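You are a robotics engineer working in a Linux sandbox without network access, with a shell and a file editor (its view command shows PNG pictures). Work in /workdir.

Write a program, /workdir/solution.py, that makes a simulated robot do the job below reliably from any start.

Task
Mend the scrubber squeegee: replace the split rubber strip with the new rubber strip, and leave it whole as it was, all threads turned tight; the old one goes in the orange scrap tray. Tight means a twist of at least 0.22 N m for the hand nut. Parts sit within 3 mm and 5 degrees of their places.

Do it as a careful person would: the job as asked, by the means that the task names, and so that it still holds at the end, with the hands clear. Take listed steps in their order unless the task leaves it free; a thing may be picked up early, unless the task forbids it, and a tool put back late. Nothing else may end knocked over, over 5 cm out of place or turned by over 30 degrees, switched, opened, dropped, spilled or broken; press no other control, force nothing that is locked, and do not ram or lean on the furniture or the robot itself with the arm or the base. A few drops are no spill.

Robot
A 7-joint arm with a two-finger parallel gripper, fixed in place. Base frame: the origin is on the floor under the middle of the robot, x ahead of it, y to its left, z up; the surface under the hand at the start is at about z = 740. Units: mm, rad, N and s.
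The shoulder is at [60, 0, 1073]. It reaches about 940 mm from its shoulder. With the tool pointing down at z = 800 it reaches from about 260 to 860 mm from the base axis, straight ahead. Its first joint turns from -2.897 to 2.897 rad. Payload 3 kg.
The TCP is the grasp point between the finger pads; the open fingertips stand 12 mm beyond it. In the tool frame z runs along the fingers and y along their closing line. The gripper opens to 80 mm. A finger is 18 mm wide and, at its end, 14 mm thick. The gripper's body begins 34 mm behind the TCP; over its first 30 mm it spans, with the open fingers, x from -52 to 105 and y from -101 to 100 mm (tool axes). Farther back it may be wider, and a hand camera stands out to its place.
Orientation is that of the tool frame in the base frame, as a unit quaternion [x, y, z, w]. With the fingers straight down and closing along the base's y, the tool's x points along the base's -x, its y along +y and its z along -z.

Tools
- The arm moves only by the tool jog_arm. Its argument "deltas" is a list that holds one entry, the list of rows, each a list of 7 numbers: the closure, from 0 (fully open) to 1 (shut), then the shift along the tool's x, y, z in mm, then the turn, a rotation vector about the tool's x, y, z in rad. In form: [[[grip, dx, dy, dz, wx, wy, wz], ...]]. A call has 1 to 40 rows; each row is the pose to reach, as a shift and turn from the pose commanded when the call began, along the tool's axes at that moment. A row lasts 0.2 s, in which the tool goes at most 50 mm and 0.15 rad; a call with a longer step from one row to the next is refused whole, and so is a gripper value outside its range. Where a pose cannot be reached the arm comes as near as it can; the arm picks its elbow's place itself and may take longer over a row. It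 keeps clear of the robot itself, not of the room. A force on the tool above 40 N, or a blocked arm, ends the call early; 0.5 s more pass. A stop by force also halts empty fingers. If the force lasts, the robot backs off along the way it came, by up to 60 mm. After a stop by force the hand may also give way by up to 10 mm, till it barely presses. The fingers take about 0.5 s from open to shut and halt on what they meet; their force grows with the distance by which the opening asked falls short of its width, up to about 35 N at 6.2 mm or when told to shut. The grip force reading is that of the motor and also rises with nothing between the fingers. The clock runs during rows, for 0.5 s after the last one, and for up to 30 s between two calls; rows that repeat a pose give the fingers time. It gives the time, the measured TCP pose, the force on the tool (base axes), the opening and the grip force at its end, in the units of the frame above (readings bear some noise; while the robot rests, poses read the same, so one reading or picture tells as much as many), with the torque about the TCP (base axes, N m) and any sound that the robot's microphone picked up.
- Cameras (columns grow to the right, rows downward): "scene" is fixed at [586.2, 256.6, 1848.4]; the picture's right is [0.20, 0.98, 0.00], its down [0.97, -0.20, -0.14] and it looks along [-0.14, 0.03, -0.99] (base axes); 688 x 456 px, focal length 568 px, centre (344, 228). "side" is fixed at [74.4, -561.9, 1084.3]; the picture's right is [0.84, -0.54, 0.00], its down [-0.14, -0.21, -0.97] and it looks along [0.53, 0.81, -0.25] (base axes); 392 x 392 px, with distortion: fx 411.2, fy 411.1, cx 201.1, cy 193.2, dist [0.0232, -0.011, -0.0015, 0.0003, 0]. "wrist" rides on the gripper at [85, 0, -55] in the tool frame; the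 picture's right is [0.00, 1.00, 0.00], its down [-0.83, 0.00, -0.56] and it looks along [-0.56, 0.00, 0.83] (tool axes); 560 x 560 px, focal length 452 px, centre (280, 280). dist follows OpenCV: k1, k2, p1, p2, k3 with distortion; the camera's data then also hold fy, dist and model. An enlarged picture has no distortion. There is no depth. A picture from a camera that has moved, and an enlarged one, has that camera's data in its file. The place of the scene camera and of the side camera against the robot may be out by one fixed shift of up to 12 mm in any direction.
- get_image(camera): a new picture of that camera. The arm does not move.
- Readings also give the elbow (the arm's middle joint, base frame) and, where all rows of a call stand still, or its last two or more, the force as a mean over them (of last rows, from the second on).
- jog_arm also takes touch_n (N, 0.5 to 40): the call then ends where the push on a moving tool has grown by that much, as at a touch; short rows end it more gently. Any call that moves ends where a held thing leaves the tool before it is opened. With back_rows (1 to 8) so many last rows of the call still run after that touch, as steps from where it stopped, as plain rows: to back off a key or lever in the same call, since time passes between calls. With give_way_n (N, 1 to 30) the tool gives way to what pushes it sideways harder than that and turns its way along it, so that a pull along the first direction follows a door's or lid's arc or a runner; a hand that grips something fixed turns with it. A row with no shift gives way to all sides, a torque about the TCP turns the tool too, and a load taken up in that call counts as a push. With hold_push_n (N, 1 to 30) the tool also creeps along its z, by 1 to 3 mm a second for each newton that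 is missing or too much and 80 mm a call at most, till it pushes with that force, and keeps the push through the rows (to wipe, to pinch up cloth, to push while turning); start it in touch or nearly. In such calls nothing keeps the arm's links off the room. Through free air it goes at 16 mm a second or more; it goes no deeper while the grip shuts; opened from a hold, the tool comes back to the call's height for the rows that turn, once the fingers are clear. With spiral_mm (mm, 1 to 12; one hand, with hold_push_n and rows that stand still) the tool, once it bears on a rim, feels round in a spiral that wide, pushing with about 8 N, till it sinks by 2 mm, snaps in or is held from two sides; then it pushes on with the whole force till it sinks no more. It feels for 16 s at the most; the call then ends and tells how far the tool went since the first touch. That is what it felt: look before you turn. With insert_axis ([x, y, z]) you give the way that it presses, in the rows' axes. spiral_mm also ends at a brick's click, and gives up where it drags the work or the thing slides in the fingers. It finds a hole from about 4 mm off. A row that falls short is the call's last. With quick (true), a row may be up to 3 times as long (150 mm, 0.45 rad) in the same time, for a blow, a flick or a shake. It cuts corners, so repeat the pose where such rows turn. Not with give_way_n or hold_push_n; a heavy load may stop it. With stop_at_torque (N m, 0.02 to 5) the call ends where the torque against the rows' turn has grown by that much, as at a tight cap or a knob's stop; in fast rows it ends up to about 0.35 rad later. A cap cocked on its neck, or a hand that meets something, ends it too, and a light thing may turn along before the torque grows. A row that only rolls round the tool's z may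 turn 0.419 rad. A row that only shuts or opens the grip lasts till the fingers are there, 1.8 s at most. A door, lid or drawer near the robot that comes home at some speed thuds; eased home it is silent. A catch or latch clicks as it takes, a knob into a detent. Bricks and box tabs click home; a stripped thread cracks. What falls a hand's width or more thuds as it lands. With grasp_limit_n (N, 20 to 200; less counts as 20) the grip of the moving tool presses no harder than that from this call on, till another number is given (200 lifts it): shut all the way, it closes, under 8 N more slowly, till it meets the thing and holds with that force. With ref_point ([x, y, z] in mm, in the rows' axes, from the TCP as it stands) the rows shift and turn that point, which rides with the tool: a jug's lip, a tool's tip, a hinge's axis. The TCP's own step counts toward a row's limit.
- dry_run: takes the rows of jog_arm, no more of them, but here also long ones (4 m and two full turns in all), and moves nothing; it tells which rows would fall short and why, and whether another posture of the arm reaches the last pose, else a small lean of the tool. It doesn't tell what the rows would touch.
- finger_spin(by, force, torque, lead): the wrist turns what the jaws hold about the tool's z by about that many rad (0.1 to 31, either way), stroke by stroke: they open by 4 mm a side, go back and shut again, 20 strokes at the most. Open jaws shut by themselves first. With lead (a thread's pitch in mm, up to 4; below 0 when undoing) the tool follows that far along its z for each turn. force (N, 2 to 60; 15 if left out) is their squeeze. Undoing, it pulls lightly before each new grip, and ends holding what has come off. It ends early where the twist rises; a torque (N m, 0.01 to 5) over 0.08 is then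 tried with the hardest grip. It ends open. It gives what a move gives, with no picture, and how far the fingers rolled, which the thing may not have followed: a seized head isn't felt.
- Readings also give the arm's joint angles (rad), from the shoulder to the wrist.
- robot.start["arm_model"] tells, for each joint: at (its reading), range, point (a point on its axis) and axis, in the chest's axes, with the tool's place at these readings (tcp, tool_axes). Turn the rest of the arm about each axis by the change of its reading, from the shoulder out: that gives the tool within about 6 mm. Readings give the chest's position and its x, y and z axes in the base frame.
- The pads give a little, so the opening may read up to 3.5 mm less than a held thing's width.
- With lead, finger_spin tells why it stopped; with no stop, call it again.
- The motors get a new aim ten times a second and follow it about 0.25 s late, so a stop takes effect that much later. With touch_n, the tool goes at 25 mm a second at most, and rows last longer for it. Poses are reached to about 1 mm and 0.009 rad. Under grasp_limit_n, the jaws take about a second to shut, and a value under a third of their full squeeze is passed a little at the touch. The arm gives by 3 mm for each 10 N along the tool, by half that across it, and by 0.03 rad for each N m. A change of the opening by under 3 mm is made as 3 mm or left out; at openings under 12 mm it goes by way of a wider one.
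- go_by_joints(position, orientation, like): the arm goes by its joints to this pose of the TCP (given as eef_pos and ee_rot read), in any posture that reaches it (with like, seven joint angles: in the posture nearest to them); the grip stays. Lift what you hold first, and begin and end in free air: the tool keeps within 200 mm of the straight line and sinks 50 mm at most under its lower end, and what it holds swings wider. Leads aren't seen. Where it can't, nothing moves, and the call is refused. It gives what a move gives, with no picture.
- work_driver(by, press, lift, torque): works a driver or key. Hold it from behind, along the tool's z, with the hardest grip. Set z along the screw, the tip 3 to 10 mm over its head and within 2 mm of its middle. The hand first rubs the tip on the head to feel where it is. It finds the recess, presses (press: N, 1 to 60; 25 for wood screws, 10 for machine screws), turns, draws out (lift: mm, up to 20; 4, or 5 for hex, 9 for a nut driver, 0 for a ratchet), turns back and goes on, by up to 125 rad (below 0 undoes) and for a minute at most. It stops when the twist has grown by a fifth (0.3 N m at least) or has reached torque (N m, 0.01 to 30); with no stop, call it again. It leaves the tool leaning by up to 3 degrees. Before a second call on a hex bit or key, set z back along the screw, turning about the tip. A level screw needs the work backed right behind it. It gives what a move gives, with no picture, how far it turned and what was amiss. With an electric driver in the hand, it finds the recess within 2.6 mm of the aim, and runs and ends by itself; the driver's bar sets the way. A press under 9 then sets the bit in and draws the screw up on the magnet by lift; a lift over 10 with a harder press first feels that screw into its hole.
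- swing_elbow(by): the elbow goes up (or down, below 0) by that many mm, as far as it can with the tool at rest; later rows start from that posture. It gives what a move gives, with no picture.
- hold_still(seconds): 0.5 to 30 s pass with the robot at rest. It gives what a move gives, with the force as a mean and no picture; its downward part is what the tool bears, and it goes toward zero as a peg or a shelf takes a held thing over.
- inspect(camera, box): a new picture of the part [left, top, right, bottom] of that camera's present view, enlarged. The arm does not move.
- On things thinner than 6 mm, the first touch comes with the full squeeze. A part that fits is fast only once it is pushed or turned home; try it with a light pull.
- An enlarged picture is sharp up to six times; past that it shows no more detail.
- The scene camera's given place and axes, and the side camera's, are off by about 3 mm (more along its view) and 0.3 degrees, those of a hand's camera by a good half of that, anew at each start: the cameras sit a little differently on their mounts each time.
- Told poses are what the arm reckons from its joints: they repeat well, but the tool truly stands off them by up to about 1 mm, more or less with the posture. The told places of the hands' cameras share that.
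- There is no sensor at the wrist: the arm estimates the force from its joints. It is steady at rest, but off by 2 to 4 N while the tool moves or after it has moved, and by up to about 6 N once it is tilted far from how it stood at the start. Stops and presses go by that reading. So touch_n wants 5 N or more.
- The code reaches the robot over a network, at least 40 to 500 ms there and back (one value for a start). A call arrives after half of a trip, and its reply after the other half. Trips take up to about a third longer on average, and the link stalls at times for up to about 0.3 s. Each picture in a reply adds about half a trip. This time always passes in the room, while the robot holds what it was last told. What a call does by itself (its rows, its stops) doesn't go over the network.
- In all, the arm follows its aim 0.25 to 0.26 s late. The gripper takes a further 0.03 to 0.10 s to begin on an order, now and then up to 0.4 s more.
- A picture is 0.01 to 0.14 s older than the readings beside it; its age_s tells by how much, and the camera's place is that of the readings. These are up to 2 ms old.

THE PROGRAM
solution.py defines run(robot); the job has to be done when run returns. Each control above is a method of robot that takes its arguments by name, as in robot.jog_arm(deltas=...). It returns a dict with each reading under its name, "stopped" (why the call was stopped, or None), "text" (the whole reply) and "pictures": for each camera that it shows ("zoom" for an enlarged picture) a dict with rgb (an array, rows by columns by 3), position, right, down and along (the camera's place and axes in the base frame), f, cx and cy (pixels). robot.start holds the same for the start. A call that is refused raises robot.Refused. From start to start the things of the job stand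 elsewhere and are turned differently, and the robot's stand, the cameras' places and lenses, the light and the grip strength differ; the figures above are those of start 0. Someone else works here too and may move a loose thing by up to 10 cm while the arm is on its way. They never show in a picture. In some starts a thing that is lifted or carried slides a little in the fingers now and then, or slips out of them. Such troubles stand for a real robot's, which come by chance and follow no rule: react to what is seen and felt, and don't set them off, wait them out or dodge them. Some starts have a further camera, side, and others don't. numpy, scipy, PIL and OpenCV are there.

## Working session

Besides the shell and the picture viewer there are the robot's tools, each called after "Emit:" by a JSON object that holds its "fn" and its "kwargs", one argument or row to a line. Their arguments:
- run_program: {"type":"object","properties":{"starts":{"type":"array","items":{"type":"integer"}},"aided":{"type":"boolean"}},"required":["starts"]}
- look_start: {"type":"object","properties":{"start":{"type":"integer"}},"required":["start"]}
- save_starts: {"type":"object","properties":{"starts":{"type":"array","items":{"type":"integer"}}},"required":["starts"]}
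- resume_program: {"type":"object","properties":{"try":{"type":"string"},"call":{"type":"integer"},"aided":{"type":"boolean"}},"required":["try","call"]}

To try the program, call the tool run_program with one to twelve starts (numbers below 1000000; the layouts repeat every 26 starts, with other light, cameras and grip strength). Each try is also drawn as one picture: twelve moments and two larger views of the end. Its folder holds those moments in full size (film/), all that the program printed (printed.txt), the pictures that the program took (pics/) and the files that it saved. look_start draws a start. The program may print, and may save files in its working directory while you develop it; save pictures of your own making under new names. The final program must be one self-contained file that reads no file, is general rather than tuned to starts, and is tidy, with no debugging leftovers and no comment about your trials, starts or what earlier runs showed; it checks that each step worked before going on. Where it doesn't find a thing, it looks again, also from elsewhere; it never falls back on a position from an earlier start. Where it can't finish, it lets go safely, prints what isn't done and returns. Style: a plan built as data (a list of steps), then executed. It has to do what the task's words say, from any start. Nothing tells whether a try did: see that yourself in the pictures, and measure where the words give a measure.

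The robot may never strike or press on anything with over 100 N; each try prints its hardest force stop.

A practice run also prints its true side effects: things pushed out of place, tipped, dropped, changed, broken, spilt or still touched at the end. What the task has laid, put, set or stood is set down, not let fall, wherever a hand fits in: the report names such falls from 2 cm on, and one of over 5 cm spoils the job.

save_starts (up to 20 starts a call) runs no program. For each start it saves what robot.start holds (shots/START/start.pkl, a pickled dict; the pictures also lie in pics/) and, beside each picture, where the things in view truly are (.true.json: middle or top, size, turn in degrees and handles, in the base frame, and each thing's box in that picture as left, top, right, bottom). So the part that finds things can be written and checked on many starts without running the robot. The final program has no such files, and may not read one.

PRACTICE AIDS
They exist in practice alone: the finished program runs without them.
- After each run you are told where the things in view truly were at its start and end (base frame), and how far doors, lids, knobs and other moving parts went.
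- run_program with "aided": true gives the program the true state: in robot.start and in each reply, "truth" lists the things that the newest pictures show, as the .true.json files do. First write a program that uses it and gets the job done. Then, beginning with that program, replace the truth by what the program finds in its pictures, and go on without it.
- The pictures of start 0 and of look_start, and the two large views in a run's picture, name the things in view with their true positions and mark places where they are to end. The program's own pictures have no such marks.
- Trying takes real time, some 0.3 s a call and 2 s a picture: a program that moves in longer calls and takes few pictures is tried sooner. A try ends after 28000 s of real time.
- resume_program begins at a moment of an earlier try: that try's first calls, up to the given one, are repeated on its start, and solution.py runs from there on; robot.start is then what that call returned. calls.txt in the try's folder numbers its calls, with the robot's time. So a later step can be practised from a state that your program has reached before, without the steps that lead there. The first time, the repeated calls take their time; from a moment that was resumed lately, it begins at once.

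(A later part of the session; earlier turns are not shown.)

```bash
cd /workdir; cat src/c_fit.py src/d_map.py
```

```text
# ---------------------------------------------------------------- close measurements

def sample(image, pixels):
    grid = pixels.reshape(-1, pixels.shape[-2], 2).astype(np.float32)
    values = cv2.remap(image, grid[..., 0], grid[..., 1], cv2.INTER_LINEAR)
    return values.reshape(pixels.shape[:-1] + image.shape[2:])


def arc(centre, radius, count=40, middle=0.0, span=2 * np.pi):
    """Points and tangents of a level arc."""
    outward, tangents = axes(middle + span * ((np.arange(count) + 0.5) / count - 0.5))
    return centre + radius * outward, tangents


def match(view, curves, reach):
    """The level shift that lays curves best on the edges of a view; None where none stands out."""
    points, tangents = (np.vstack(part) for part in zip(*curves))
    along = view.project(points + 0.01 * tangents) - view.project(points)
    along /= np.linalg.norm(along, axis=1, keepdims=True)
    scale = view.f / np.linalg.norm(points.mean(0) - view.at)
    shift = np.zeros(3)
    for step, n in ((0.3, int(reach / 0.3)), (0.04, 10)):
        soft = cv2.GaussianBlur(np.sqrt(view.rgb), (0, 0), max(0.8, 0.7 * step * scale))
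        shifts = shift + step * np.mgrid[-n:n + 1, -n:n + 1, 0:1].reshape(3, -1).T
        pixels = view.project(points + shifts[:, None])
        gx, gy = (sample(cv2.Scharr(soft, -1, *order, scale=1 / 32), pixels) for order in ((1, 0), (0, 1)))
        across = np.linalg.norm(gx * along[:, 1:] - gy * along[:, :1], axis=-1)
        lengthwise = np.linalg.norm(gx * along[:, :1] + gy * along[:, 1:], axis=-1)
        score = np.sqrt(np.maximum(across - lengthwise, 0)).mean(1)
        shift = shifts[score.argmax()]
        if step == 0.3:
            match.last = (score.max(), score.max() / max(np.median(score), 1e-6))  # DEV
        if step == 0.3 and score.max() <= max(0.3, 3.5 * np.median(score)):
            return None
    return shift


def see_nut(view, guess, reach=6.0):
    """The middle of a nut's top, from the rings of its insert."""
    shift = match(view, [arc(guess, 4.75), arc(guess, 3.3)], reach)
    if shift is None:
        raise Trouble("the nut is not where it should be")
    return guess + shift


def see_stud(view, guess, reach=6.0):
    """The middle of a stud's top, from its tip, its shoulder and its flanks."""
    away = bearing(guess - view.at)
    depths = np.linspace(1.5, 10, 10)[:, None]
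    flanks = [(guess + side * axes(away)[1] - depths * Z, np.tile(Z, (10, 1))) for side in (-3, 3)]
    shift = match(view, [arc(guess, 2.0, 20), arc(guess - Z, 3.0, 30, away, np.pi), *flanks], reach)
    if shift is None:
        raise Trouble("the stud is not where it should be")
    return guess + shift


def cross_rays(sightings):
    """The point nearest to the rays of some (view, point) pairs."""
    rays = [(view.at, (point - view.at) / np.linalg.norm(point - view.at)) for view, point in sightings]
    normals = [np.eye(3) - np.outer(ray, ray) for _, ray in rays]
    return np.linalg.solve(sum(normals), sum(n @ start for n, (start, _) in zip(normals, rays)))


def frame(yaw, pitch=0.0):
    return Rotation.from_euler("ZY", [yaw, pitch]).as_matrix()


def long_edges(view, flat, origin, turn, slack):
    """Side and pixel of the first clear edge on each way outward from a flat part's middle line."""
    stations = np.arange(-150.0, 151.0, 2.0)
    stations = stations[np.abs(np.abs(stations) - STUD_U) > 8]
    middle, half = (flat.front + flat.back) / 2, (flat.back - flat.front) / 2
    outward = np.arange(half - slack, half + slack, 0.1)
    soft, free = cv2.GaussianBlur(np.sqrt(view.rgb), (0, 0), 0.8), view.open_pixels()
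    found = []
    for side in (-1, 1):
        pixels = view.project(origin + stations[:, None, None] * turn[:, 0] + (middle + side * outward)[:, None] * turn[:, 1])
        pixels = pixels[(sample(free, pixels) > 0.99).all(1)]
        if not len(pixels):
            continue
        slopes = np.linalg.norm(gaussian_filter1d(sample(soft, pixels), 1.5, axis=1, order=1), axis=-1)
        for line, slope in zip(pixels, slopes):
            inner = slope[1:-1]
            peaks = np.flatnonzero((inner >= slope[:-2]) & (inner > slope[2:]) & (inner > max(0.02, 0.35 * slope.max())))
            if len(peaks):
                found.append((side, *line[peaks[0] + 1]))
    return np.array(found).reshape(-1, 3)


def see_flat(view, flat, origin, turn, slack=4.0):
    """Place and axes of a flat part, from its two long edges and the hole at its leading end."""
    yaw, pitch = bearing(turn[:, 0]), -np.arcsin(turn[2, 0])
    for room in (slack, 2.5, 2.0):
        edges = long_edges(view, flat, origin, frame(yaw, pitch), room)
        sides, rays = edges[:, 0], view.rays(edges[:, 1:])
        wanted = np.where(sides < 0, flat.front, flat.back)

        def moved(x):
            return origin + x[0] * axes(yaw)[1] + x[1] * Z, yaw + x[2] / 100, pitch + x[3] / 100

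        def misfit(x):
            at, *angles = moved(x)
            eye, sight = (view.at - at) @ frame(*angles), rays @ frame(*angles)
            depth = np.where((eye[1] - wanted) * sides > 0, -flat.thick, 0)
            return np.r_[eye[1] + sight[:, 1] * (depth - eye[2]) / sight[:, 2] - wanted, 0.01 * x]

        x = least_squares(misfit, np.zeros(4), loss="soft_l1", f_scale=0.2).x
        x = least_squares(misfit, x, loss="cauchy", f_scale=0.1).x
        close = np.abs(misfit(x)[:-4]) < 0.35
        origin, yaw, pitch = moved(x)
    if min(close[sides == side].sum() for side in (-1, 1)) < 10:
        raise Trouble(f"the edges of the {flat.name} are not where they should be")
    turn = frame(yaw, pitch)
    hole = origin + STUD_U * turn[:, 0]
    lower_rim = arc(hole - flat.thick * Z, HOLE_RADIUS, 12, bearing(hole - view.at), 2.0)
    shift = match(view, [arc(hole, HOLE_RADIUS), lower_rim], 12.0)
    if shift is None or abs(shift @ turn[:, 1]) > 1.2:
        raise Trouble(f"the hole of the {flat.name} is not where it should be")
    return origin + (shift @ turn[:, 0]) * turn[:, 0], turn


def fit_mount(sightings, nuts):
    """The hand camera's correction and the nuts' places, from (picture, pixel, nut) sightings."""
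    units = np.array([2.0, 2.0, 2.0, 0.003, 0.003, 0.003])

    def misfit(x):
        tops = x[6:].reshape(-1, 3)
        misses = [(View(picture, x[:6] * units).on_plane(pixel, tops[k, 2]) - tops[k])[:2] for picture, pixel, k in sightings]
        return np.r_[np.ravel(misses) / 0.15, x[:6], tops[:, 2] - NUT_SEAT_Z]

    fit = least_squares(misfit, np.r_[np.zeros(6), np.ravel(nuts)])
    if np.abs(fit.fun[:2 * len(sightings)]).max() * 0.15 > 0.7:
        raise Trouble("the looks at the nuts do not agree")
    return fit.x[:6] * units, fit.x[6:].reshape(-1, 3)


# ---------------------------------------------------------------- room on the table

WRIST_REACH = 708.0
HAND = np.array([[0, -60, 52], [0, -30, 52], [0, 0, 52], [0, 30, 52], [0, 60, 52], [40, 0, 45], [70, 0, 42]], float)


def disc(size):
    return cv2.getStructuringElement(cv2.MORPH_ELLIPSE, (size, size))


def discs_at(discs, at, yaw):
    """Middles of discs given as (u, v, radius), for many places and yaws at once."""
    u, v = axes(yaw)
    return at[..., None, :] + discs[:, :1] * u[..., None, :] + discs[:, 1:2] * v[..., None, :]


def flat_discs(flat, lead):
    """Discs that cover a flat part which is gripped this far ahead of its middle, in the hand's axes."""
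    return np.array([[u - lead, 0, (flat.back - flat.front) / 2 + 3] for u in np.linspace(-150, 150, 13)])


def finger_discs(width):
    return np.array([[0, side * (width / 2 + 17), 13] for side in (-1, 1)], float)


def wrist_distance(at, pointing=-Z):
    """How far the wrist is from the shoulder with the tool at a place and pointing some way."""
    flange = at - 207 * pointing - SHOULDER
    along = (flange * pointing).sum(-1)
    return np.hypot(along, np.sqrt((flange ** 2).sum(-1) - along ** 2) - 88)


def roll_middle(at):
    """The tool's heading at which its last joint is in the middle of its range."""
    return bearing(at - SHOULDER) + 1.25 * np.pi


def unwrap(heading, at):
    return roll_middle(at) + wrap(heading - roll_middle(at))


def shortfall(have, want):
    return np.maximum(want - have, 0) ** 2


class Table:
    """Clear top, tall things and edges of the table, from a scene view with the arm out of the way."""
    CELL, HALF = 4.0, 220

    def __init__(self, view, squeegee, low_things):
        self.pose = Pose(level(squeegee.at, TABLE_Z), squeegee.yaw)
        logs = np.log(cv2.GaussianBlur(view.rgb, (0, 0), 1.3) + 4)
        slope = np.hypot(*(cv2.Scharr(logs, -1, *order, scale=1 / 32) for order in ((1, 0), (0, 1)))).max(-1)
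        plain = view.from_above((slope < 0.026).astype(np.float32), self.pose, self.HALF, self.CELL) > 0.9
        chroma = cv2.blur(np.diff(view.from_above(logs, self.pose, self.HALF, self.CELL)), (3, 3))
        beside = self.cover([(squeegee, 160, -30, 58)], 45) & plain
        plain &= np.linalg.norm(chroma - np.median(chroma[beside], axis=0), axis=-1) < 0.08
        _, regions = cv2.connectedComponents(cv2.morphologyEx(plain.astype(np.uint8), cv2.MORPH_OPEN, disc(7)), connectivity=4)
        clear = np.isin(regions, np.flatnonzero(np.bincount(regions[beside])[1:] > 20) + 1)
        low = self.cover([(squeegee, 160, -30, 58), *low_things], 30)
        top = np.zeros(clear.shape, np.uint8)
        cv2.fillConvexPoly(top, cv2.convexHull(cv2.findNonZero((clear | self.cover(low_things, 0)).astype(np.uint8))), 1)
        tall = cv2.morphologyEx((~clear & ~low).astype(np.uint8), cv2.MORPH_OPEN, disc(9))
        tall[:self.HALF] = 0
        self.clear, self.top, self.headroom = (self.distances(mask) for mask in (clear, top, tall == 0))

    def cells(self, points):
        local = np.stack([(points - self.pose.at) @ axis for axis in axes(self.pose.yaw)], -1)
        return np.clip(np.rint(local / self.CELL) + self.HALF, 0, 2 * self.HALF).astype(np.int32)

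    def cover(self, boxes, margin):
        mask = np.zeros((2 * self.HALF + 1,) * 2, np.uint8)
        for pose, u, v0, v1 in boxes:
            corners = [spot(pose, a * (u + margin), b) for a, b in ((-1, v0 - margin), (1, v0 - margin), (1, v1 + margin), (-1, v1 + margin))]
            cv2.fillConvexPoly(mask, self.cells(np.array(corners)), 1)
        return mask > 0

    def distances(self, mask):
        """The distance to a mask's border: above 0 inside it, below 0 outside."""
        inside, outside = (cv2.distanceTransform(m.astype(np.uint8), cv2.DIST_L2, 5) for m in (mask > 0, mask == 0))
        return self.CELL * (inside - outside)

    def room(self, field, discs, at, yaw):
        cells = self.cells(discs_at(discs, at, yaw))
        return (field[cells[..., 1], cells[..., 0]] - discs[:, 2]).min(-1)

    def hand_cost(self, at, yaw, posts=()):
        """Grows where the hand, pointing down, nears tall things, posts or the ends of the arm's reach."""
        cost = shortfall(self.room(self.headroom, HAND, at, yaw), 15)
        middles = discs_at(HAND, at, yaw)
        for post in posts:
            cost = cost + 3 * shortfall((gap(middles, post) - HAND[:, 2]).min(-1), 28)
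        cost = cost + 3 * shortfall(WRIST_REACH - wrist_distance(at), 5) + shortfall(gap(at, SHOULDER), 300)
        return cost + 3000 * shortfall(np.pi - np.abs(wrap(yaw - roll_middle(at))), 0.7)

    def free_spot(self, discs, source, posts, taken=()):
        """The best place and heading for the hand to set down what these discs cover."""
        grid = 12.0 * np.mgrid[-45:46, -30:26].reshape(2, -1).T
        places = level(self.pose.at + grid @ np.array(axes(self.pose.yaw)), TABLE_Z + 15)
        places = places[self.room(self.clear, np.zeros((1, 3)), places, np.zeros(len(places))) > 20]
        best = (np.inf, None)
        for turn in np.radians(np.arange(-180, 180, 10)):
            yaws = np.full(len(places), source.yaw + turn)
            room = self.room(self.clear, discs, places, yaws)
            for point in taken:
                room = np.minimum(room, (gap(discs_at(discs, places, yaws), point) - discs[:, 2] - 25).min(-1))
            cost = (4 * shortfall(room, 12) + 0.2 * shortfall(self.room(self.top, discs, places, yaws), 50)
                    + self.hand_cost(places, yaws, posts) + gap(places, source.at) + 60 * abs(turn))
            cost[room < 0] = np.inf
            if len(cost) and cost.min() < best[0]:
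                best = (cost.min(), Pose(places[cost.argmin()], source.yaw + turn))
        Table.last = best[0]  # DEV
        if best[0] > 2500:
            raise Trouble("there is no free spot on the table")
        return best[1]

    def half_way(self, discs, start, end):
        """A pose between two of the hand that keeps a carried thing over the table and off tall things."""
        first, last = unwrap(start.yaw, start.at), unwrap(end.yaw, end.at)
        grid = np.mgrid[-6:7, -6:7, 0:5].reshape(3, -1).T
        vias = (start.at + end.at) / 2 + 25.0 * grid * FLAT
        yaws = first + (last - first) * grid[:, 2] / 4
        cost = gap(vias, start.at) + gap(vias, end.at) + 0.1 * gap(vias, (start.at + end.at) / 2) + 10 * np.abs(grid[:, 2] - 2)
        for at, yaw in ((start.at, first), (end.at, last)):
            for share in np.linspace(0.125, 1, 8):
                places, headings = at + share * (vias - at), yaw + share * (yaws - yaw)
                cost += 0.1 * (self.hand_cost(places, headings) + shortfall(self.room(self.headroom, discs, places, headings), 35))
                cost += 0.01 * shortfall(self.room(self.top, discs, places, headings), 10)
        return Pose(vias[cost.argmin()], yaws[cost.argmin()])
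```

```bash
cd /workdir; cat dev/base1.py; echo ------; cat dev/exp6.py; echo -----; cat dev/exp7.py
```

```text
import numpy as np, cv2, pickle, time
from scipy.spatial.transform import Rotation as Rot
np.set_printoptions(precision=2, suppress=True, linewidth=200)
Z = np.array([0, 0, 1.0])
SHOULDER = np.array([60.0, 0, 1073])
def down(psi, tilt=0.0):
    c, s = np.cos(psi), np.sin(psi)
    return np.array([[c, s, 0], [s, -c, 0], [0, 0, -1.0]]) @ Rot.from_rotvec([0, tilt, 0]).as_matrix()
def wrap(a): return (a + np.pi) % (2 * np.pi) - np.pi
def mid(p): return np.arctan2(p[1], p[0] - 60) + 1.25 * np.pi
def unwrap(psi, p): return mid(p) + wrap(psi - mid(p))
def axes(yaw): return np.array([np.cos(yaw), np.sin(yaw), 0]), np.array([-np.sin(yaw), np.cos(yaw), 0])

class Arm:
    def __init__(self, robot):
        self.robot = robot; self.r = robot.start; self.grip = 0.0; self.quiet = False; self.log = []
        self.ap, self.aR, self.want = self.p, self.R, self.psi
    @property
    def p(self): return np.array(self.r['eef_pos'], float)
    @property
    def R(self): return Rot.from_quat(self.r['ee_rot']).as_matrix()
    @property
    def psi(self): return unwrap(np.arctan2(self.R[0, 1], -self.R[1, 1]), self.p)
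    @property
    def tilt(self): return np.arctan2(self.R[2, 0], -self.R[2, 2])
    def call(self, name, **kw):
        r = getattr(self.robot, name)(**kw)
        if 'eef_pos' in r:
            self.r = r
            extra = {k: v for k, v in r.items() if k not in ('text','clock','eef_pos','ee_rot','contact_force','ft_torque','grip_width','grasp_force','joint angles','elbow',"joints allow a turn about the tool's z of",'chest position','chest axes','truth','pictures') and v is not None}
            if not self.quiet or set(extra) - {"mean force"}:
                print('%.0f' % r['clock'], name, {k: v for k, v in kw.items() if k != 'deltas'} or '', self.p, 'psi %.2f tilt %.2f roll %.2f' % (np.degrees(self.psi), np.degrees(self.tilt), np.degrees(self.R[2,1])), 'F', r['contact_force'], 'T', r['ft_torque'], 'w', r['grip_width'], r['grasp_force'], 'q37', r['joint angles'][2], r['joint angles'][6], extra or '')
        return r
    def jog(self, rows, free=False, **kw):
        r = self.call('jog_arm', deltas=[[list(map(float, r)) for r in rows]], **kw)
        self.ap = self.ap + self.aR @ np.array(rows[-1][1:4], float); self.aR = self.aR @ Rot.from_rotvec(np.array(rows[-1][4:], float)).as_matrix()
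        e = self.p - self.ap; w = Rot.from_matrix(self.R @ self.aR.T).as_rotvec()
        if r['stopped'] or free: print('       aim err', e, np.degrees(w)) if (r['stopped'] or np.abs(e).max() > 1.0 or np.abs(w).max() > 0.009) else None
        if r['stopped'] or 'hold_push_n' in kw or 'give_way_n' in kw: self.ap, self.aR = self.p, self.R
        elif free:
            self.ap = self.ap + e * np.where(np.abs(e) > 1.1, 1, 0.25)
            self.aR = Rot.from_rotvec(w * np.where(np.abs(w) > 0.009, 1, 0.25)).as_matrix() @ self.aR
        return r
    def move(self, p, psi=None, tilt=0.0, step=40, rstep=0.12, grip=None, free=True, **kw):
        if grip is not None: self.grip = grip
        p = np.array(p, float); p0, R0, psi0, t0 = self.ap, self.aR, self.psi, self.tilt
        psi = self.want if psi is None else psi
        self.want = psi = unwrap(psi, p)
        n = int(min(40, max(1, np.ceil(np.linalg.norm(p - p0) / step), np.ceil(np.hypot(psi - psi0, tilt - t0) / rstep))))
        rows = []
        for k in np.arange(1, n + 1) / n:
            rows.append([self.grip, *(R0.T @ (p - p0) * k), *Rot.from_matrix(R0.T @ down(psi0 + k * (psi - psi0), t0 + k * (tilt - t0))).as_rotvec()])
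        r = self.jog(rows, free=free, **kw)
        if any(k.startswith('out of reach') for k in r): raise RuntimeError('reach')
        return r
    def width(self, w, n=1, **kw):
        self.grip = 1 - w / 80
        return self.jog([[self.grip, 0, 0, 0, 0, 0, 0]] * n, **kw)
    def pic(self, name, *names, camera='wrist', box=None):
        r = self.call('get_image', camera=camera) if box is None else self.call('inspect', camera=camera, box=box)
        if names: tell(r, *names)
        p = list(r['pictures'].values())[0]
        pickle.dump(dict(pic=p, p=self.p, R=self.R, truth=r.get('truth'), w=self.r['grip_width']), open(name + '.pkl', 'wb'))
        cv2.imwrite('my_' + name + '.png', p['rgb'][:, :, ::-1])
        return r

def thing(r, name): return [t for t in r['truth'] if t['name'] == name]
def tell(r, *names):
    for t in r['truth']:
        if any(n in t['name'] for n in names): print('      T', t['name'], t.get('centre', t.get('top')), t['yaw'], t.get('tilt'), t.get('foot_top_z'))
------
def run(robot):
    a = Arm(robot)
    c = np.array([519., 232.6, 0]); yaw = np.radians(-86); u, v = axes(yaw)
    def at(du, dv, z): return c + du * u + dv * v + z * Z
    a.move(at(0, 0, 950), yaw)
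    for k, s in enumerate((100, -100)):
        for j, (dp, back, z) in enumerate([(0, 45, 850), (-np.pi / 2, 45, 850), (np.pi / 2 - .4, 45, 850), (0, 0, 830), (0, 55, 900)]):
            psi = yaw + dp
            a.move(at(s, 0, z) - back * axes(psi)[0], psi); a.pic(f'nut{k}_{j}')
        m = mid(at(s, 0, 0))
        a.move(at(s, 0, 830), m - np.pi / 2, grip=1 - 50 / 80); a.move(at(s, 0, 805), step=10); a.pic(f'nut{k}_at')
        a.quiet = True
        g0 = 1 - 46 / 80
        for i in range(14):
            if i == 0:
                a.width(0); a.quiet = False
                for j in range(8): a.jog([[1, 0, 0, 0, 0, 0, -0.02]])
                a.quiet = True
                a.jog([[1, 0, 0, 0, 0, 0, -(np.pi - .16) * j / 8] for j in range(1, 9)])
            else:
                a.jog([[g0, 0, 0, 0, 0, 0, 0], [g0, 0, 0, -0.5, 0, 0, 0]] + [[g0, 0, 0, -0.5, 0, 0, np.pi * j / 8] for j in range(1, 9)] + [[g0, 0, 0, -0.5, 0, 0, np.pi], [1, 0, 0, -0.5, 0, 0, np.pi]] + [[1, 0, 0, -0.5, 0, 0, np.pi * (8 - j) / 8] for j in range(1, 9)])
        a.quiet = False; a.grip = 1
        a.want = a.psi
        a.move(a.ap + 20 * Z, step=2, touch_n=8); a.pic(f'nut{k}_up', 'nut', 'scrubber')
        a.move(at(s, 0, 850), yaw - np.pi / 2); a.pic(f'nut{k}_held')
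        a.move(at(0.6 * s, -85, 850)); a.move(at(0.6 * s, -85, 765))
        a.move(at(0.6 * s, -85, 745), step=2, touch_n=6)
        a.move(a.p + 0.5 * Z); a.width(50); a.pic(f'nut{k}_down', 'nut')
        a.move(at(0.6 * s, -125, 830)); a.pic(f'nut{k}_parked', 'nut')
        a.move(a.p + 60 * Z)
    for k, s in enumerate((100, -100)):
        a.move(at(s - 60, 0, 830), yaw); a.pic(f'barstud{k}_0')
        a.move(at(s - 30, 0, 830), yaw); a.pic(f'barstud{k}_1')
    a.move(at(30, 0, 830), yaw, grip=1 - 44 / 80)
    a.move(at(30, 0, 800)); a.move(at(30, 0, 785), step=2, touch_n=6)
    a.move(a.p + 1.5 * Z); a.pic('bar_open')
    a.width(0); a.pic('bar_grip', 'bar', 'scrubber')
    a.move(a.ap + 30 * Z, step=3, touch_n=10); a.pic('bar_up', 'bar', 'scrubber', 'split')
    a.move(a.ap + 30 * v); a.pic('bar_side', 'bar')
    a.move(at(30, -150, 830)); a.move(at(30, -150, 765)); a.move(at(30, -150, 745), step=2, touch_n=6)
    a.move(a.p + 0.5 * Z); a.width(44); a.pic('bar_down', 'bar')
    a.move(at(30, -150, 850)); a.pic('bar_parked', 'bar')
    a.move(at(40, -8, 830), grip=1 - 64 / 80); a.pic('old_0')
    a.move(at(0, -8, 787)); a.pic('old_open')
    a.width(0); a.pic('old_grip', 'split', 'scrubber')
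    a.move(a.ap + 35 * Z, step=3, touch_n=10); a.pic('old_up', 'split', 'scrubber')
    t = np.array([524., -58, 0])
    a.move(a.ap + 30 * Z); a.pic('scene_a', camera='scene')
    a.move(t + 850 * Z, np.radians(-186)); a.pic('old_tray', 'split')
    a.move(t + 800 * Z); a.pic('old_tray2', 'split')
    a.move(t + 770 * Z); a.move(t + 745 * Z, step=2, touch_n=6)
    a.width(56); a.pic('old_down', 'split')
    a.move(t + 900 * Z); a.pic('old_in', 'split', 'tray')
    for k, s in enumerate((100, -100)):
        a.move(at(s - 60, 0, 830), yaw); a.pic(f'stud{k}_0', 'scrubber')
        a.move(at(s - 30, 0, 830), yaw); a.pic(f'stud{k}_1')
        a.move(at(s - 70, 0, 825), yaw); a.pic(f'stud{k}_2', box=[180, 0, 380, 200])
    a.move(at(0, 0, 920), yaw); a.pic('bare')
-----
MOUNT = np.array([-0.22,-0.28,1.22,0.18e-3,-0.69e-3,1.03e-3])
_a=np.arctan2(85,125); CM=np.array([[0,1,0],[-np.cos(_a),0,-np.sin(_a)],[-np.sin(_a),0,np.cos(_a)]]).T
def tool(pic):
    V=View(pic); R=V.R@CM.T; return V.p-R@[85,0,-55],R
def shot(a, name, *names):
    r = a.pic(name, *names); pic = list(r['pictures'].values())[0]
    return View(pic, MOUNT), *tool(pic)
def heading(R): return np.arctan2(R[0, 1], -R[1, 1])
def show(n,o): print('    ', n,o[0],'yaw %.2f pitch %.2f'%(np.degrees(o[1]),np.degrees(o[2])),o[3],'sd %.3f holeoff %.2f score %.2f con %.1f'%o[4:])
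def studs(a, c, yaw, tag):
    u, v = axes(yaw); S = []
    for k, s in enumerate((-100, 100)):
        a.move(c + (s - 60) * u + 835 * Z, yaw); V, p, R = shot(a, f'{tag}_stud{k}', 'scrubber')
        P, sc, con = stud_top(V, c + s * u + 802 * Z); print('    stud', P, sc, con); S.append(P)
    print('    spacing', np.linalg.norm(S[1] - S[0]))
    d = S[1] - S[0]
    return (S[0] + S[1]) / 2 * [1, 1, 0], np.arctan2(d[1], d[0])
def lay(a, shape, name, origin, yaw0, zgrip, c, yaw, ztop):
    mid_ = (shape.front + shape.back) / 2; w = shape.back - shape.front
    u, v = axes(yaw0)
    a.move(origin * [1, 1, 0] + 30 * u + mid_ * v + 850 * Z, yaw0, grip=1 - (w + 20) / 80)
    V, p, R = shot(a, name + '_look', name)
    o = fit_flat(V, shape, origin, yaw0, np.arange(-60, 112, 3.), free=False); show('look', o)
    origin, yaw0 = o[:2]; u, v = axes(yaw0)
    a.move(origin * [1, 1, 0] + 30 * u + mid_ * v + (zgrip + 20) * Z, yaw0)
    a.move(origin * [1, 1, 0] + 30 * u + mid_ * v + zgrip * Z, yaw0, step=5, touch_n=8)
    a.width(0); shot(a, name + '_grip', name)
    zg = a.p[2]; dz = origin[2] - zg
    a.move(a.ap + 30 * Z, step=5); a.move(a.ap * [1, 1, 0] + 850 * Z)
    u, v = axes(yaw)
    a.move(c + 30 * u + mid_ * v + 850 * Z, yaw)
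    goal = c + 30 * u + mid_ * v + (802 + 5 + shape.thick - dz) * Z; psi = yaw
    for i in range(6):
        a.move(goal, psi)
        V, p, R = shot(a, f'{name}_hover{i}', name)
        o = fit_flat(V, shape, p - 30 * R[:, 0] + mid_ * R[:, 1] + dz * Z, heading(R), np.arange(46, 112, 2.)); show('held', o)
        print('     in tool', R.T @ (o[0] - p), np.degrees(wrap(o[1] - heading(R))), 'p-eef', p - a.p)
        e = (c - o[0]) * [1, 1, 0]; ey = wrap(yaw - o[1])
        worst = max(np.linalg.norm(e + s * ey * v) for s in (-100, 100)); print('     err', e, np.degrees(ey), worst)
        if worst < 0.5: break
        goal = a.ap + e + 30 * ey * v; psi = a.want + ey
    a.jog([[1, 0, 0, 2 * j, 0, 0, 0] for j in range(1, 21)], touch_n=6)
    V, p, R = shot(a, f'{name}_on', name, 'scrubber'); print('    expected z', ztop - dz, p)
    o = fit_flat(V, shape, p - 30 * R[:, 0] + mid_ * R[:, 1] + dz * Z, heading(R), np.arange(46, 112, 2.)); show('on', o)
    a.width(w + 14); a.move(a.ap * [1, 1, 0] + 840 * Z); shot(a, name + '_done', name, 'scrubber')
def run(robot):
    a = Arm(robot)
    c = np.array([519., 233.3, 0]); yaw = np.radians(-86)
    c, yaw = studs(a, c, yaw, 'a')
    y = np.radians(-177)
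    lay(a, STRIP, 'new', np.array([486, 626, 759.]) + 7.5 * axes(y)[1], y, 764, c, yaw, 781)
    c, yaw = studs(a, c, yaw, 'b')
    lay(a, BAR, 'bar', np.array([370, 223, 750.]), np.radians(-86), 754, c, yaw, 791)
    c, yaw = studs(a, c, yaw, 'c')
    print(c, np.degrees(yaw))
    a.move(a.ap + 20 * Z)
```

```bash
cd /workdir; cat dev/exp8.py; echo -----; cat dev/exp11.py; echo ----; cat dev/t11.py; echo; cat runs/009_start0/printed.txt | cut -c1-260 | head -90
```

```text
def run(robot):
    a = Arm(robot)
    c = np.array([518.87, 233.55, 0]); yaw = np.radians(-86.1); u, v = axes(yaw)
    S = np.array([525.7, 133.85, 802])
    N = np.array([438, 166, 757.]); psi = yaw - np.pi / 2
    a.move(N - 55 * axes(psi)[0] + 90 * Z, psi, grip=1 - 50 / 80)
    a.move(N - 55 * axes(psi)[0] + 60 * Z, psi)
    V, p, R = shot(a, 'n_look', 'nut'); N, sc, con = nut_top(V, N); print('   nut', N, sc, con)
    a.move(N + 25 * Z); a.move(N - 2.5 * Z, step=5, touch_n=8); a.width(0); zg = a.p[2]
    V, p, R = shot(a, 'n_grip', 'nut'); dz = 757 - p[2]
    P, sc, con = nut_top(V, p + dz * Z); print('   held', R.T @ (P - p), P, sc, con)
    a.move(a.ap * [1, 1, 0] + 850 * Z)
    psi = mid(S) + np.pi / 2
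    a.move(S * [1, 1, 0] + 850 * Z, psi)
    goal = S + (17 + 4 - dz) * Z
    for i in range(6):
        a.move(goal, psi)
        V, p, R = shot(a, f'n_hover{i}', 'nut')
        P, sc, con = nut_top(V, p + dz * Z); e = (S - P) * [1, 1, 0]; print('   held', R.T @ (P - p), P, sc, con, 'err', e)
        if np.linalg.norm(e) < 0.5: break
        goal = a.ap + 0.7 * e
    a.jog([[1, 0, 0, 1.5 * j, 0, 0, 0] for j in range(1, 16)], touch_n=6)
    V, p, R = shot(a, 'n_on', 'nut', 'scrubber'); print('   nut top', p + dz * Z)
    g0 = 1 - 46 / 80
    r = a.jog([[1, 0, 0, 0.5 * j / 8, 0, 0, np.pi * j / 8] for j in range(1, 9)], stop_at_torque=0.3)
    for i in range(16):
        a.jog([[g0, 0, 0, 0, 0, 0, 0]] + [[g0, 0, 0, 0, 0, 0, -np.pi * j / 8] for j in range(1, 9)] + [[1, 0, 0, 0, 0, 0, -np.pi]])
        r = a.jog([[1, 0, 0, 0.5 * j / 8, 0, 0, np.pi * j / 8] for j in range(1, 9)], stop_at_torque=0.3)
        if i % 3 == 0 or r['stopped']: shot(a, f'n_turn{i}', 'nut', 'scrubber')
        if r['stopped']: break
    a.call('hold_still', seconds=1)
    a.width(46); a.move(a.ap + 30 * Z, a.psi); shot(a, 'n_done', 'nut', 'scrubber')
-----
def run(robot):
    a = Arm(robot); a.grip = 1; a.quiet = True
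    g0 = 1 - 46 / 80
    def nut():
        t = [t for t in a.r['truth'] if t['name'] == 'hand nut' and t['centre'][2] > 780]; s = thing(a.r, 'scrubber squeegee')
        return (t[0]['yaw'], t[0]['centre'][2]) if t else None, s[0]['yaw'] if s else None
    a.pic('x'); print(a.p, np.degrees(a.psi))
    for turn in (np.pi, 2.4):
        a.jog([[1, 0, 0, 0.5 * j / 8, 0, 0, turn * j / 8] for j in range(1, 9)] + [[1, 0, 0, 0.5, 0, 0, turn]] * 2); print(nut())
        if turn > 3: a.jog([[g0, 0, 0, 0, 0, 0, 0]] + [[g0, 0, 0, 0, 0, 0, -np.pi * j / 8] for j in range(1, 9)] + [[g0, 0, 0, 0, 0, 0, -np.pi], [1, 0, 0, 0, 0, 0, -np.pi]])
    for j in range(28):
        t0 = a.jog([[1, 0, 0, 0, 0, 0, 0.06]] * 2)['ft_torque'][2]
        T = [a.jog([[1, 0, 0, 0, 0, 0, 0]])['ft_torque'][2] for i in range(3)]
        print(j, np.degrees(a.psi).round(1), nut(), a.r['grip_width'], t0, T, np.mean(T).round(2), a.r.get('mean force'))
    a.width(46)
----
import pickle, json, time, sys
exec(''.join(open(f'/workdir/src/{f}.py').read() for f in ('a_head','b_see','c_fit','d_map')))
ims=[]
def draw(T,im,discs,p,col):
    for c,r in zip(T.cells(discs_at(discs,p.at,np.array(p.yaw))),discs[:,2]): cv2.circle(im,tuple(map(int,c)),int(r/4),col,1)
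for n in [0,1,2,3,4,5,7,9,10,11,12,15,16,17,18,20,22,23,24,25]:
    s=pickle.load(open(f'../shots/{n}/start.pkl','rb')); V=View(s['pictures']['scene'])
    c=Pose(V.on_plane(V.centre,TABLE_Z),0.)
    sq,_=locate(V,squeegee_model([OLD,BAR]),c,400,np.pi)
    new,_=locate(V,flat_model(NEW,759),Pose(sq.at,sq.yaw-np.pi/2),650,np.pi/2)
    tray,_=locate(V,tray_model(),Pose(sq.at,sq.yaw-np.pi/2),650,np.pi/2)
    t=time.time()
    T=Table(V,sq,[(new,160,-45,30),(tray,180,-55,55)])
    im=V.from_above(V.rgb,T.pose,T.HALF,T.CELL)[:,:,::-1].copy(); im[T.clear>0,1]+=50; im[T.headroom<0,2]+=60; im[T.top<0]*=0.6
    im=np.clip(im,0,255).astype(np.uint8)
    try:
        d=np.vstack([flat_discs(BAR,30),finger_discs(24)])
        b=T.free_spot(d,Pose(spot(sq,30),sq.yaw),[spot(sq,u) for u in(-100,100)]); cb=T.last
        draw(T,im,d,b,(255,255,0)); draw(T,im,HAND,b,(255,0,0))
        taken=list(discs_at(d,b.at,np.array(b.yaw))); cs=[]
        for u in (100,-100):
            dn=np.vstack([[0,0,20],finger_discs(34)])
            p=T.free_spot(dn,Pose(spot(sq,u),sq.yaw-np.pi/2),[spot(sq,u) for u in np.arange(-150,151,50)],taken); cs.append(T.last); taken.append(p.at)
            draw(T,im,dn,p,(0,255,255))
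        print(n,'%.0f'%cb,np.round(cs),'%.1fs'%(time.time()-t),end='; ')
    except Trouble as e: print(n,e,T.last)
    for a,b in ((Pose(spot(sq,40,-7),sq.yaw),Pose(spot(tray,40),tray.yaw)),(Pose(spot(new,30,-7),new.yaw),Pose(spot(sq,30,-7),sq.yaw))):
        v=T.half_way(flat_discs(NEW,30),a,b)
        for p,q in ((a,v),(v,b)):
            for k in np.linspace(0,1,4):
                P=Pose(p.at+k*(q.at-p.at),p.yaw+k*wrap(q.yaw-p.yaw)); cv2.line(im,*[tuple(map(int,T.cells(spot(P,u)))) for u in(-190,130)],(255,255,255),1)
    im=im[::-1][110:320,60:380].copy(); cv2.putText(im,str(n),(3,14),0,.5,(0,255,255),1); ims.append(cv2.resize(im,None,fx=1.25,fy=1.25))
cv2.imwrite('../view/m.png',np.vstack([np.hstack(ims[i:i+4]) for i in range(0,20,4)]))

4 jog_arm  [519.2 231.8 950. ] psi 274.13 tilt -0.01 roll 0.32 F [-0.5, -0.8, 0.4] T [0.04, -0.03, -0.13] w 80.0 0.2 q37 -0.262 -1.197 
5 jog_arm  [522.8 176.7 849.8] psi 273.89 tilt 0.08 roll -0.08 F [-0.9, -1.2, 0.3] T [0.13, -0.17, -0.03] w 80.0 0.1 q37 -0.293 -1.386 
       aim err [-0.04 -1.03 -0.2 ] [-0.08 -0.08 -0.11]
9 jog_arm  [570.9 136.  850. ] psi 183.78 tilt -0.01 roll 0.23 F [-1.1, -0.9, 0.7] T [0.19, -0.23, 0.23] w 80.0 0.0 q37 -0.55 -0.072 
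15 jog_arm  [483.1 147.7 850. ] psi 341.11 tilt 0.00 roll 0.00 F [-0.8, -0.7, 1.3] T [-0.04, -0.12, -0.05] w 80.0 0.1 q37 -0.129 -2.512 
18 jog_arm  [525.9 132.9 829.6] psi 273.73 tilt -0.08 roll 0.08 F [-0.9, -0.8, 1.1] T [0.04, -0.11, -0.01] w 80.0 0.0 q37 -0.304 -1.511 
20 jog_arm  [522.  188.  899.8] psi 273.89 tilt 0.00 roll 0.00 F [-0.2, -1.5, -0.1] T [0.17, -0.06, 0.05] w 80.0 0.0 q37 -0.316 -1.306 
25 jog_arm  [526.  132.7 830.7] psi 150.93 tilt -0.11 roll 0.03 F [0.5, -1.0, 0.7] T [0.07, -0.16, -0.02] w 49.9 0.0 q37 -0.588 0.48 
27 jog_arm  [526.  132.8 804.2] psi 151.18 tilt -0.11 roll 0.03 F [-0.9, -1.2, 0.7] T [0.04, -0.34, -0.1] w 49.9 0.1 q37 -0.511 0.419 
29 jog_arm  [525.7 132.4 804.4] psi 151.18 tilt -0.14 roll -0.08 F [0.3, -1.0, 0.7] T [-0.04, -0.18, 0.0] w 32.5 35.2 q37 -0.515 0.421 {'mean force': [-1.02, -1.12, 0.9]}
30 jog_arm  [525.7 132.4 804.4] psi 152.09 tilt -0.08 roll -0.33 F [-1.2, -0.8, 0.9] T [0.04, -0.35, -0.13] w 32.5 34.6 q37 -0.515 0.412 
31 jog_arm  [525.7 132.4 804.4] psi 153.07 tilt 0.22 roll -0.05 F [-1.6, -1.2, 1.9] T [-0.02, -0.21, -0.15] w 32.5 35.1 q37 -0.506 0.389 
32 jog_arm  [525.6 132.5 804.5] psi 154.46 tilt -0.25 roll -0.06 F [-1.8, 0.1, 1.5] T [-0.03, -0.21, -0.16] w 32.2 34.6 q37 -0.504 0.372 
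33 jog_arm  [525.6 132.5 804.5] psi 155.51 tilt -0.09 roll 0.14 F [-0.9, -0.7, 1.7] T [0.16, -0.36, -0.04] w 32.2 34.4 q37 -0.497 0.353 
34 jog_arm  [525.8 132.4 804.5] psi 156.57 tilt -0.09 roll 0.14 F [0.1, -0.6, 1.2] T [0.15, -0.2, -0.05] w 32.2 33.9 q37 -0.492 0.335 
36 jog_arm  [526.1 132.3 804.5] psi 157.74 tilt -0.11 roll 0.02 F [0.4, -1.5, 1.2] T [0.13, -0.25, 0.05] w 31.9 33.1 q37 -0.489 0.319 
36 jog_arm  [526.3 132.3 804.5] psi 158.91 tilt -0.11 roll 0.02 F [0.6, -1.9, 0.6] T [0.19, -0.2, -0.02] w 31.9 32.6 q37 -0.485 0.302 
38 jog_arm  [526.2 132.3 804.5] psi 160.30 tilt -0.11 roll 0.02 F [0.0, -2.1, 0.8] T [0.11, -0.09, -0.02] w 31.6 31.8 q37 -0.482 0.281 
118 jog_arm {'touch_n': 8} [526.1 133.  832. ] psi 331.62 tilt -0.08 roll 0.14 F [-1.6, -0.9, -0.5] T [0.04, -0.35, -0.15] w 31.0 34.8 q37 0.173 -2.288 
      T scrubber squeegee [533.0, 234.0, 771.0] -86.0 0 [740.0, 802.0]
      T hand nut [512.0, 333.0, 799.0] -86.0 0 [791.0, 808.0]
      T hand nut [527.0, 133.0, 826.0] -96.0 0 [817.0, 834.0]
124 jog_arm  [526.1 132.9 850. ] psi 184.24 tilt -0.23 roll -0.01 F [-0.8, -0.1, -0.1] T [0.16, -0.16, -0.07] w 31.0 34.8 q37 -0.236 0.119 
126 jog_arm  [437.9 166.6 849.9] psi 184.24 tilt -0.12 roll 0.11 F [0.0, -1.5, -0.9] T [0.09, -0.24, -0.04] w 31.0 34.6 q37 -0.202 0.311 
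127 jog_arm  [438.5 166.9 765.1] psi 184.24 tilt -0.12 roll 0.11 F [-0.5, -1.1, 0.7] T [0.09, -0.1, 0.01] w 31.0 34.5 q37 -0.084 0.185 
130 jog_arm {'touch_n': 6} [438.5 167.4 754.7] psi 184.24 tilt -0.00 roll 0.11 F [-0.9, -1.1, 0.9] T [0.17, -0.2, -0.14] w 31.0 35.1 q37 -0.066 0.178 {'stopped': "stopped in row 9: the force on the tool changed by as much as was asked; the commanded pose now l
       aim err [0.11 0.58 9.7 ] [0.11 0.   0.24]
131 jog_arm  [438.7 166.2 754.7] psi 183.67 tilt -0.00 roll 0.11 F [-1.2, -1.1, 0.9] T [0.23, -0.13, -0.04] w 31.0 34.9 q37 -0.066 0.182 
       aim err [ 0.2 -1.2 -0.5] [ 0.11  0.   -0.33]
132 jog_arm  [438.2 167.2 754.6] psi 183.67 tilt 0.12 roll -0.23 F [-1.2, -1.2, 0.2] T [0.2, -0.21, -0.15] w 49.9 0.1 q37 -0.079 0.194 {'mean force': [-1.12, -1.2, 0.56]}
      T hand nut [512.0, 333.0, 799.0] -86.0 0 [791.0, 808.0]
      T hand nut [438.0, 166.0, 748.0] 116.0 0 [740.0, 757.0]
134 jog_arm  [398.2 164.9 830.1] psi 183.67 tilt 0.01 roll -0.23 F [-0.8, -0.8, -0.6] T [0.02, -0.2, -0.15] w 49.9 0.0 q37 -0.227 0.363 
      T hand nut [512.0, 333.0, 799.0] -86.0 0 [791.0, 808.0]
      T hand nut [438.0, 166.0, 748.0] 116.0 0 [740.0, 757.0]
136 jog_arm  [398.3 165.5 890.7] psi 183.55 tilt 0.01 roll -0.23 F [0.2, -1.1, -0.5] T [-0.03, -0.23, 0.0] w 49.9 0.0 q37 -0.232 0.452 
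140 jog_arm  [508.8 378.2 850.1] psi 273.89 tilt -0.01 roll 0.16 F [-1.2, -1.4, -0.4] T [0.08, -0.4, 0.1] w 49.9 0.0 q37 -0.009 -0.944 
144 jog_arm  [557.2 336.  849.6] psi 184.01 tilt -0.00 roll 0.00 F [-0.8, -0.4, -0.3] T [0.04, -0.39, -0.15] w 49.9 0.0 q37 -0.279 0.38 
150 jog_arm  [469.2 347.  849.9] psi 341.00 tilt 0.25 roll 0.08 F [-0.5, 0.2, 0.6] T [-0.02, -0.06, -0.02] w 49.9 0.0 q37 0.202 -2.009 
153 jog_arm  [511.5 332.5 830. ] psi 273.81 tilt 0.09 roll -0.24 F [-0.7, -0.3, 0.5] T [-0.03, -0.19, -0.01] w 49.9 0.0 q37 -0.033 -1.014 
156 jog_arm  [508.1 387.6 900.3] psi 273.97 tilt 0.07 roll 0.25 F [-0.9, -1.4, 0.7] T [0.23, 0.0, -0.1] w 49.9 0.1 q37 -0.007 -0.93 
160 jog_arm  [512.5 332.6 830. ] psi 171.17 tilt 0.13 roll 0.22 F [-0.6, -1.0, -0.1] T [0.03, -0.1, 0.08] w 49.9 0.2 q37 -0.304 0.607 
161 jog_arm  [512.4 332.  804.4] psi 171.40 tilt 0.12 roll 0.11 F [-0.7, -0.8, 0.1] T [0.07, -0.04, -0.1] w 49.9 0.1 q37 -0.276 0.585 
163 jog_arm  [512.2 332.3 804.6] psi 171.40 tilt 0.13 roll 0.22 F [-1.3, -0.8, 0.7] T [0.03, -0.02, -0.07] w 32.5 34.9 q37 -0.274 0.583 {'mean force': [-0.65, -0.57, 0.37]}
164 jog_arm  [512.2 332.3 804.6] psi 172.20 tilt 0.13 roll 0.22 F [-0.8, -0.4, 0.6] T [0.1, -0.13, -0.09] w 32.5 35.3 q37 -0.271 0.571 
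165 jog_arm  [512.2 332.3 804.6] psi 173.81 tilt 0.24 roll 0.22 F [-0.2, -0.5, 1.1] T [0.15, -0.05, -0.04] w 32.5 35.1 q37 -0.265 0.548 
166 jog_arm  [512.2 332.3 804.6] psi 174.61 tilt 0.24 roll 0.22 F [-0.6, -0.5, 0.7] T [0.08, -0.07, -0.11] w 32.5 34.9 q37 -0.262 0.534 
167 jog_arm  [512.2 332.3 804.6] psi 175.76 tilt -0.11 roll 0.23 F [0.3, -0.8, 0.7] T [0.21, -0.01, -0.03] w 32.5 34.7 q37 -0.26 0.518 
168 jog_arm  [512.2 332.3 804.6] psi 177.14 tilt 0.01 roll 0.23 F [-0.3, -0.8, 0.9] T [0.11, -0.08, -0.07] w 32.5 35.3 q37 -0.255 0.499 
169 jog_arm  [512.2 332.3 804.6] psi 178.05 tilt 0.23 roll 0.23 F [-0.7, -0.6, 1.6] T [0.4, -0.04, -0.08] w 32.5 34.9 q37 -0.251 0.485 
170 jog_arm  [512.2 332.3 804.7] psi 179.54 tilt 0.23 roll 0.23 F [-0.7, -0.7, 1.9] T [0.15, -0.08, -0.04] w 32.5 34.4 q37 -0.244 0.461 
172 jog_arm  [512.2 332.4 804.7] psi 180.46 tilt 0.23 roll 0.23 F [-1.2, -0.8, 1.8] T [0.15, -0.21, -0.12] w 32.5 35.1 q37 -0.241 0.447 
253 jog_arm {'touch_n': 8} [512.1 332.2 831.2] psi 352.09 tilt 0.11 roll -0.01 F [-0.5, -0.5, -0.2] T [-0.03, -0.04, 0.01] w 31.0 35.2 q37 0.445 -2.11 
      T scrubber squeegee [533.0, 234.0, 771.0] -86.0 0 [740.0, 802.0]
      T hand nut [512.0, 333.0, 825.0] -76.0 0 [817.0, 834.0]
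      T hand nut [438.0, 166.0, 748.0] 116.0 0 [740.0, 757.0]
260 jog_arm  [511.8 332.7 850.1] psi 184.36 tilt -0.00 roll 0.11 F [-1.2, -0.8, -0.7] T [-0.05, -0.29, 0.02] w 31.0 35.0 q37 -0.04 0.534 
261 jog_arm  [429.8 286.1 849.6] psi 184.01 tilt -0.11 roll -0.12 F [-0.1, -0.3, -0.4] T [-0.14, -0.12, 0.06] w 31.0 35.1 q37 -0.038 0.583 
263 jog_arm  [430.4 286.5 764.7] psi 184.01 tilt -0.11 roll -0.12 F [-1.6, 0.1, -0.4] T [-0.06, -0.22, -0.02] w 31.0 34.9 q37 -0.047 0.538 
265 jog_arm {'touch_n': 6} [430.  286.4 754. ] psi 184.01 tilt 0.00 roll -0.11 F [-1.8, -1.0, 0.4] T [0.1, -0.27, -0.02] w 31.0 35.2 q37 -0.042 0.536 {'stopped': "stopped in row 7: the force on the tool changed by as much as was asked; the commanded pose now l
       aim err [-0.02 -0.12  9.  ] [-0.11 -0.    0.01]
266 jog_arm  [430.  286.4 754. ] psi 184.01 tilt 0.00 roll -0.11 F [-1.8, -1.2, -0.1] T [0.08, -0.28, -0.02] w 31.0 35.1 q37 -0.042 0.536 
268 jog_arm  [430.  286.4 754. ] psi 184.01 tilt 0.00 roll -0.11 F [-1.9, -1.1, -0.2] T [0.1, -0.28, -0.01] w 49.9 0.1 q37 -0.042 0.536 {'mean force': [-1.95, -1.11, -0.21]}
      T hand nut [430.0, 287.0, 748.0] 116.0 0 [740.0, 757.0]
      T hand nut [438.0, 166.0, 748.0] 116.0 0 [740.0, 757.0]
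269 jog_arm  [389.6 283.3 830.1] psi 183.90 tilt -0.01 roll 0.23 F [-1.2, -1.0, 0.5] T [0.07, -0.02, -0.04] w 49.9 0.1 q37 -0.066 0.609 
      T hand nut [430.0, 287.0, 748.0] 116.0 0 [740.0, 757.0]
      T hand nut [438.0, 166.0, 748.0] 116.0 0 [740.0, 757.0]
271 jog_arm  [389.2 283.2 890.2] psi 183.90 tilt 0.11 roll 0.12 F [-0.4, 0.4, -1.2] T [0.04, -0.06, -0.17] w 49.9 0.1 q37 -0.072 0.637 
275 jog_arm  [522.8 193.3 830.7] psi 274.13 tilt 0.01 roll -0.16 F [-0.3, 0.5, -0.1] T [-0.09, -0.07, 0.23] w 49.9 0.1 q37 0.003 -1.248 
       aim err [1.01 0.6  0.7 ] [ 0.01 -0.16  0.13]
276 jog_arm  [523.5 163.3 830.3] psi 273.97 tilt -0.08 roll -0.08 F [-0.9, 0.0, 0.6] T [0.17, -0.18, -0.15] w 49.9 0.0 q37 -0.005 -1.307 
279 jog_arm  [508.5 392.9 829.6] psi 273.89 tilt 0.16 roll 0.01 F [-0.7, -0.7, -0.3] T [0.12, -0.1, -0.07] w 49.9 0.0 q37 0.042 -0.89 
281 jog_arm  [509.8 362.5 829.7] psi 273.97 tilt 0.00 roll 0.00 F [-0.8, -0.3, -0.2] T [0.01, -0.2, 0.02] w 49.9 0.1 q37 0.044 -0.937 
283 jog_arm  [521.2 202.4 829.9] psi 274.13 tilt -0.24 roll -0.09 F [-1.6, 0.4, 1.4] T [-0.11, -0.24, 0.08] w 44.0 0.1 q37 -0.017 -1.243 
284 jog_arm  [521.1 202.3 799.9] psi 273.97 tilt -0.08 roll -0.08 F [-0.4, -1.4, 0.9] T [0.22, -0.08, -0.09] w 44.0 0.0 q37 -0.014 -1.237 
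286 jog_arm {'touch_n': 6} [520.6 202.3 793.2] psi 273.97 tilt 0.00 roll 0.00 F [-1.5, -1.5, 4.5] T [0.14, -0.23, -0.1] w 44.0 0.3 q37 -0.01 -1.237 {'stopped': "stopped in row 7: the force on the tool changed by as much as was asked; the commanded pose now lie
       aim err [-0.49 -0.37  8.2 ] [-0.    0.   -0.03]
287 jog_arm  [520.4 202.  793.9] psi 273.97 tilt 0.00 roll 0.00 F [-0.5, -0.9, 0.8] T [0.2, -0.25, -0.22] w 44.0 0.0 q37 -0.012 -1.236 
290 jog_arm  [520.5 202.  794.1] psi 273.97 tilt 0.00 roll 0.00 F [-1.0, -1.1, 2.4] T [-0.32, -0.22, -0.25] w 23.6 35.0 q37 -0.012 -1.236 {'mean force': [-0.29, -0.76, 1.04]}
      T scrubber squeegee [533.0, 234.0, 771.0] -86.0 0 [740.0, 802.0]
      T clamp bar [519.0, 233.0, 786.0] -86.0 0 [781.0, 791.0]
293 jog_arm {'touch_n': 10} [520.9 202.  824.3] psi 273.97 tilt 0.08 roll -0.08 F [-0.9, -0.3, -2.0] T [0.01, -0.23, 0.07] w 23.6 34.7 q37 -0.01 -1.23 
      T scrubber squeegee [533.0, 234.0, 771.0] -86.0 0 [740.0, 802.0]
      T clamp bar [519.0, 233.0, 816.0] -86.0 0 [811.0, 821.0]
      T split rubber strip [511.0, 233.0, 778.0] -86.0 0 [776.0, 781.0]
294 jog_arm  [550.6 204.9 824.1] psi 273.97 tilt 0.16 roll 0.01 F [-1.0, -0.5, -0.9] T [0.04, -0.23, 0.16] w 23.6 35.1 q37 -0.01 -1.25 
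      T clamp bar [549.0, 236.0, 816.0] -86.0 0 [811.0, 821.0]
297 jog_arm  [371.6 191.3 830.1] psi 273.97 tilt -0.08 roll -0.08 F [-0.3, 0.5, -0.8] T [0.02, -0.15, -0.02] w 23.6 34.9 q37 0.054 -1.079 
298 jog_arm  [372.  192.5 764.9] psi 273.97 tilt -0.08 roll -0.08 F [-1.7, -1.2, 0.4] T [0.11, -0.24, 0.13] w 23.6 34.5 q37 0.012 -1.026 
```

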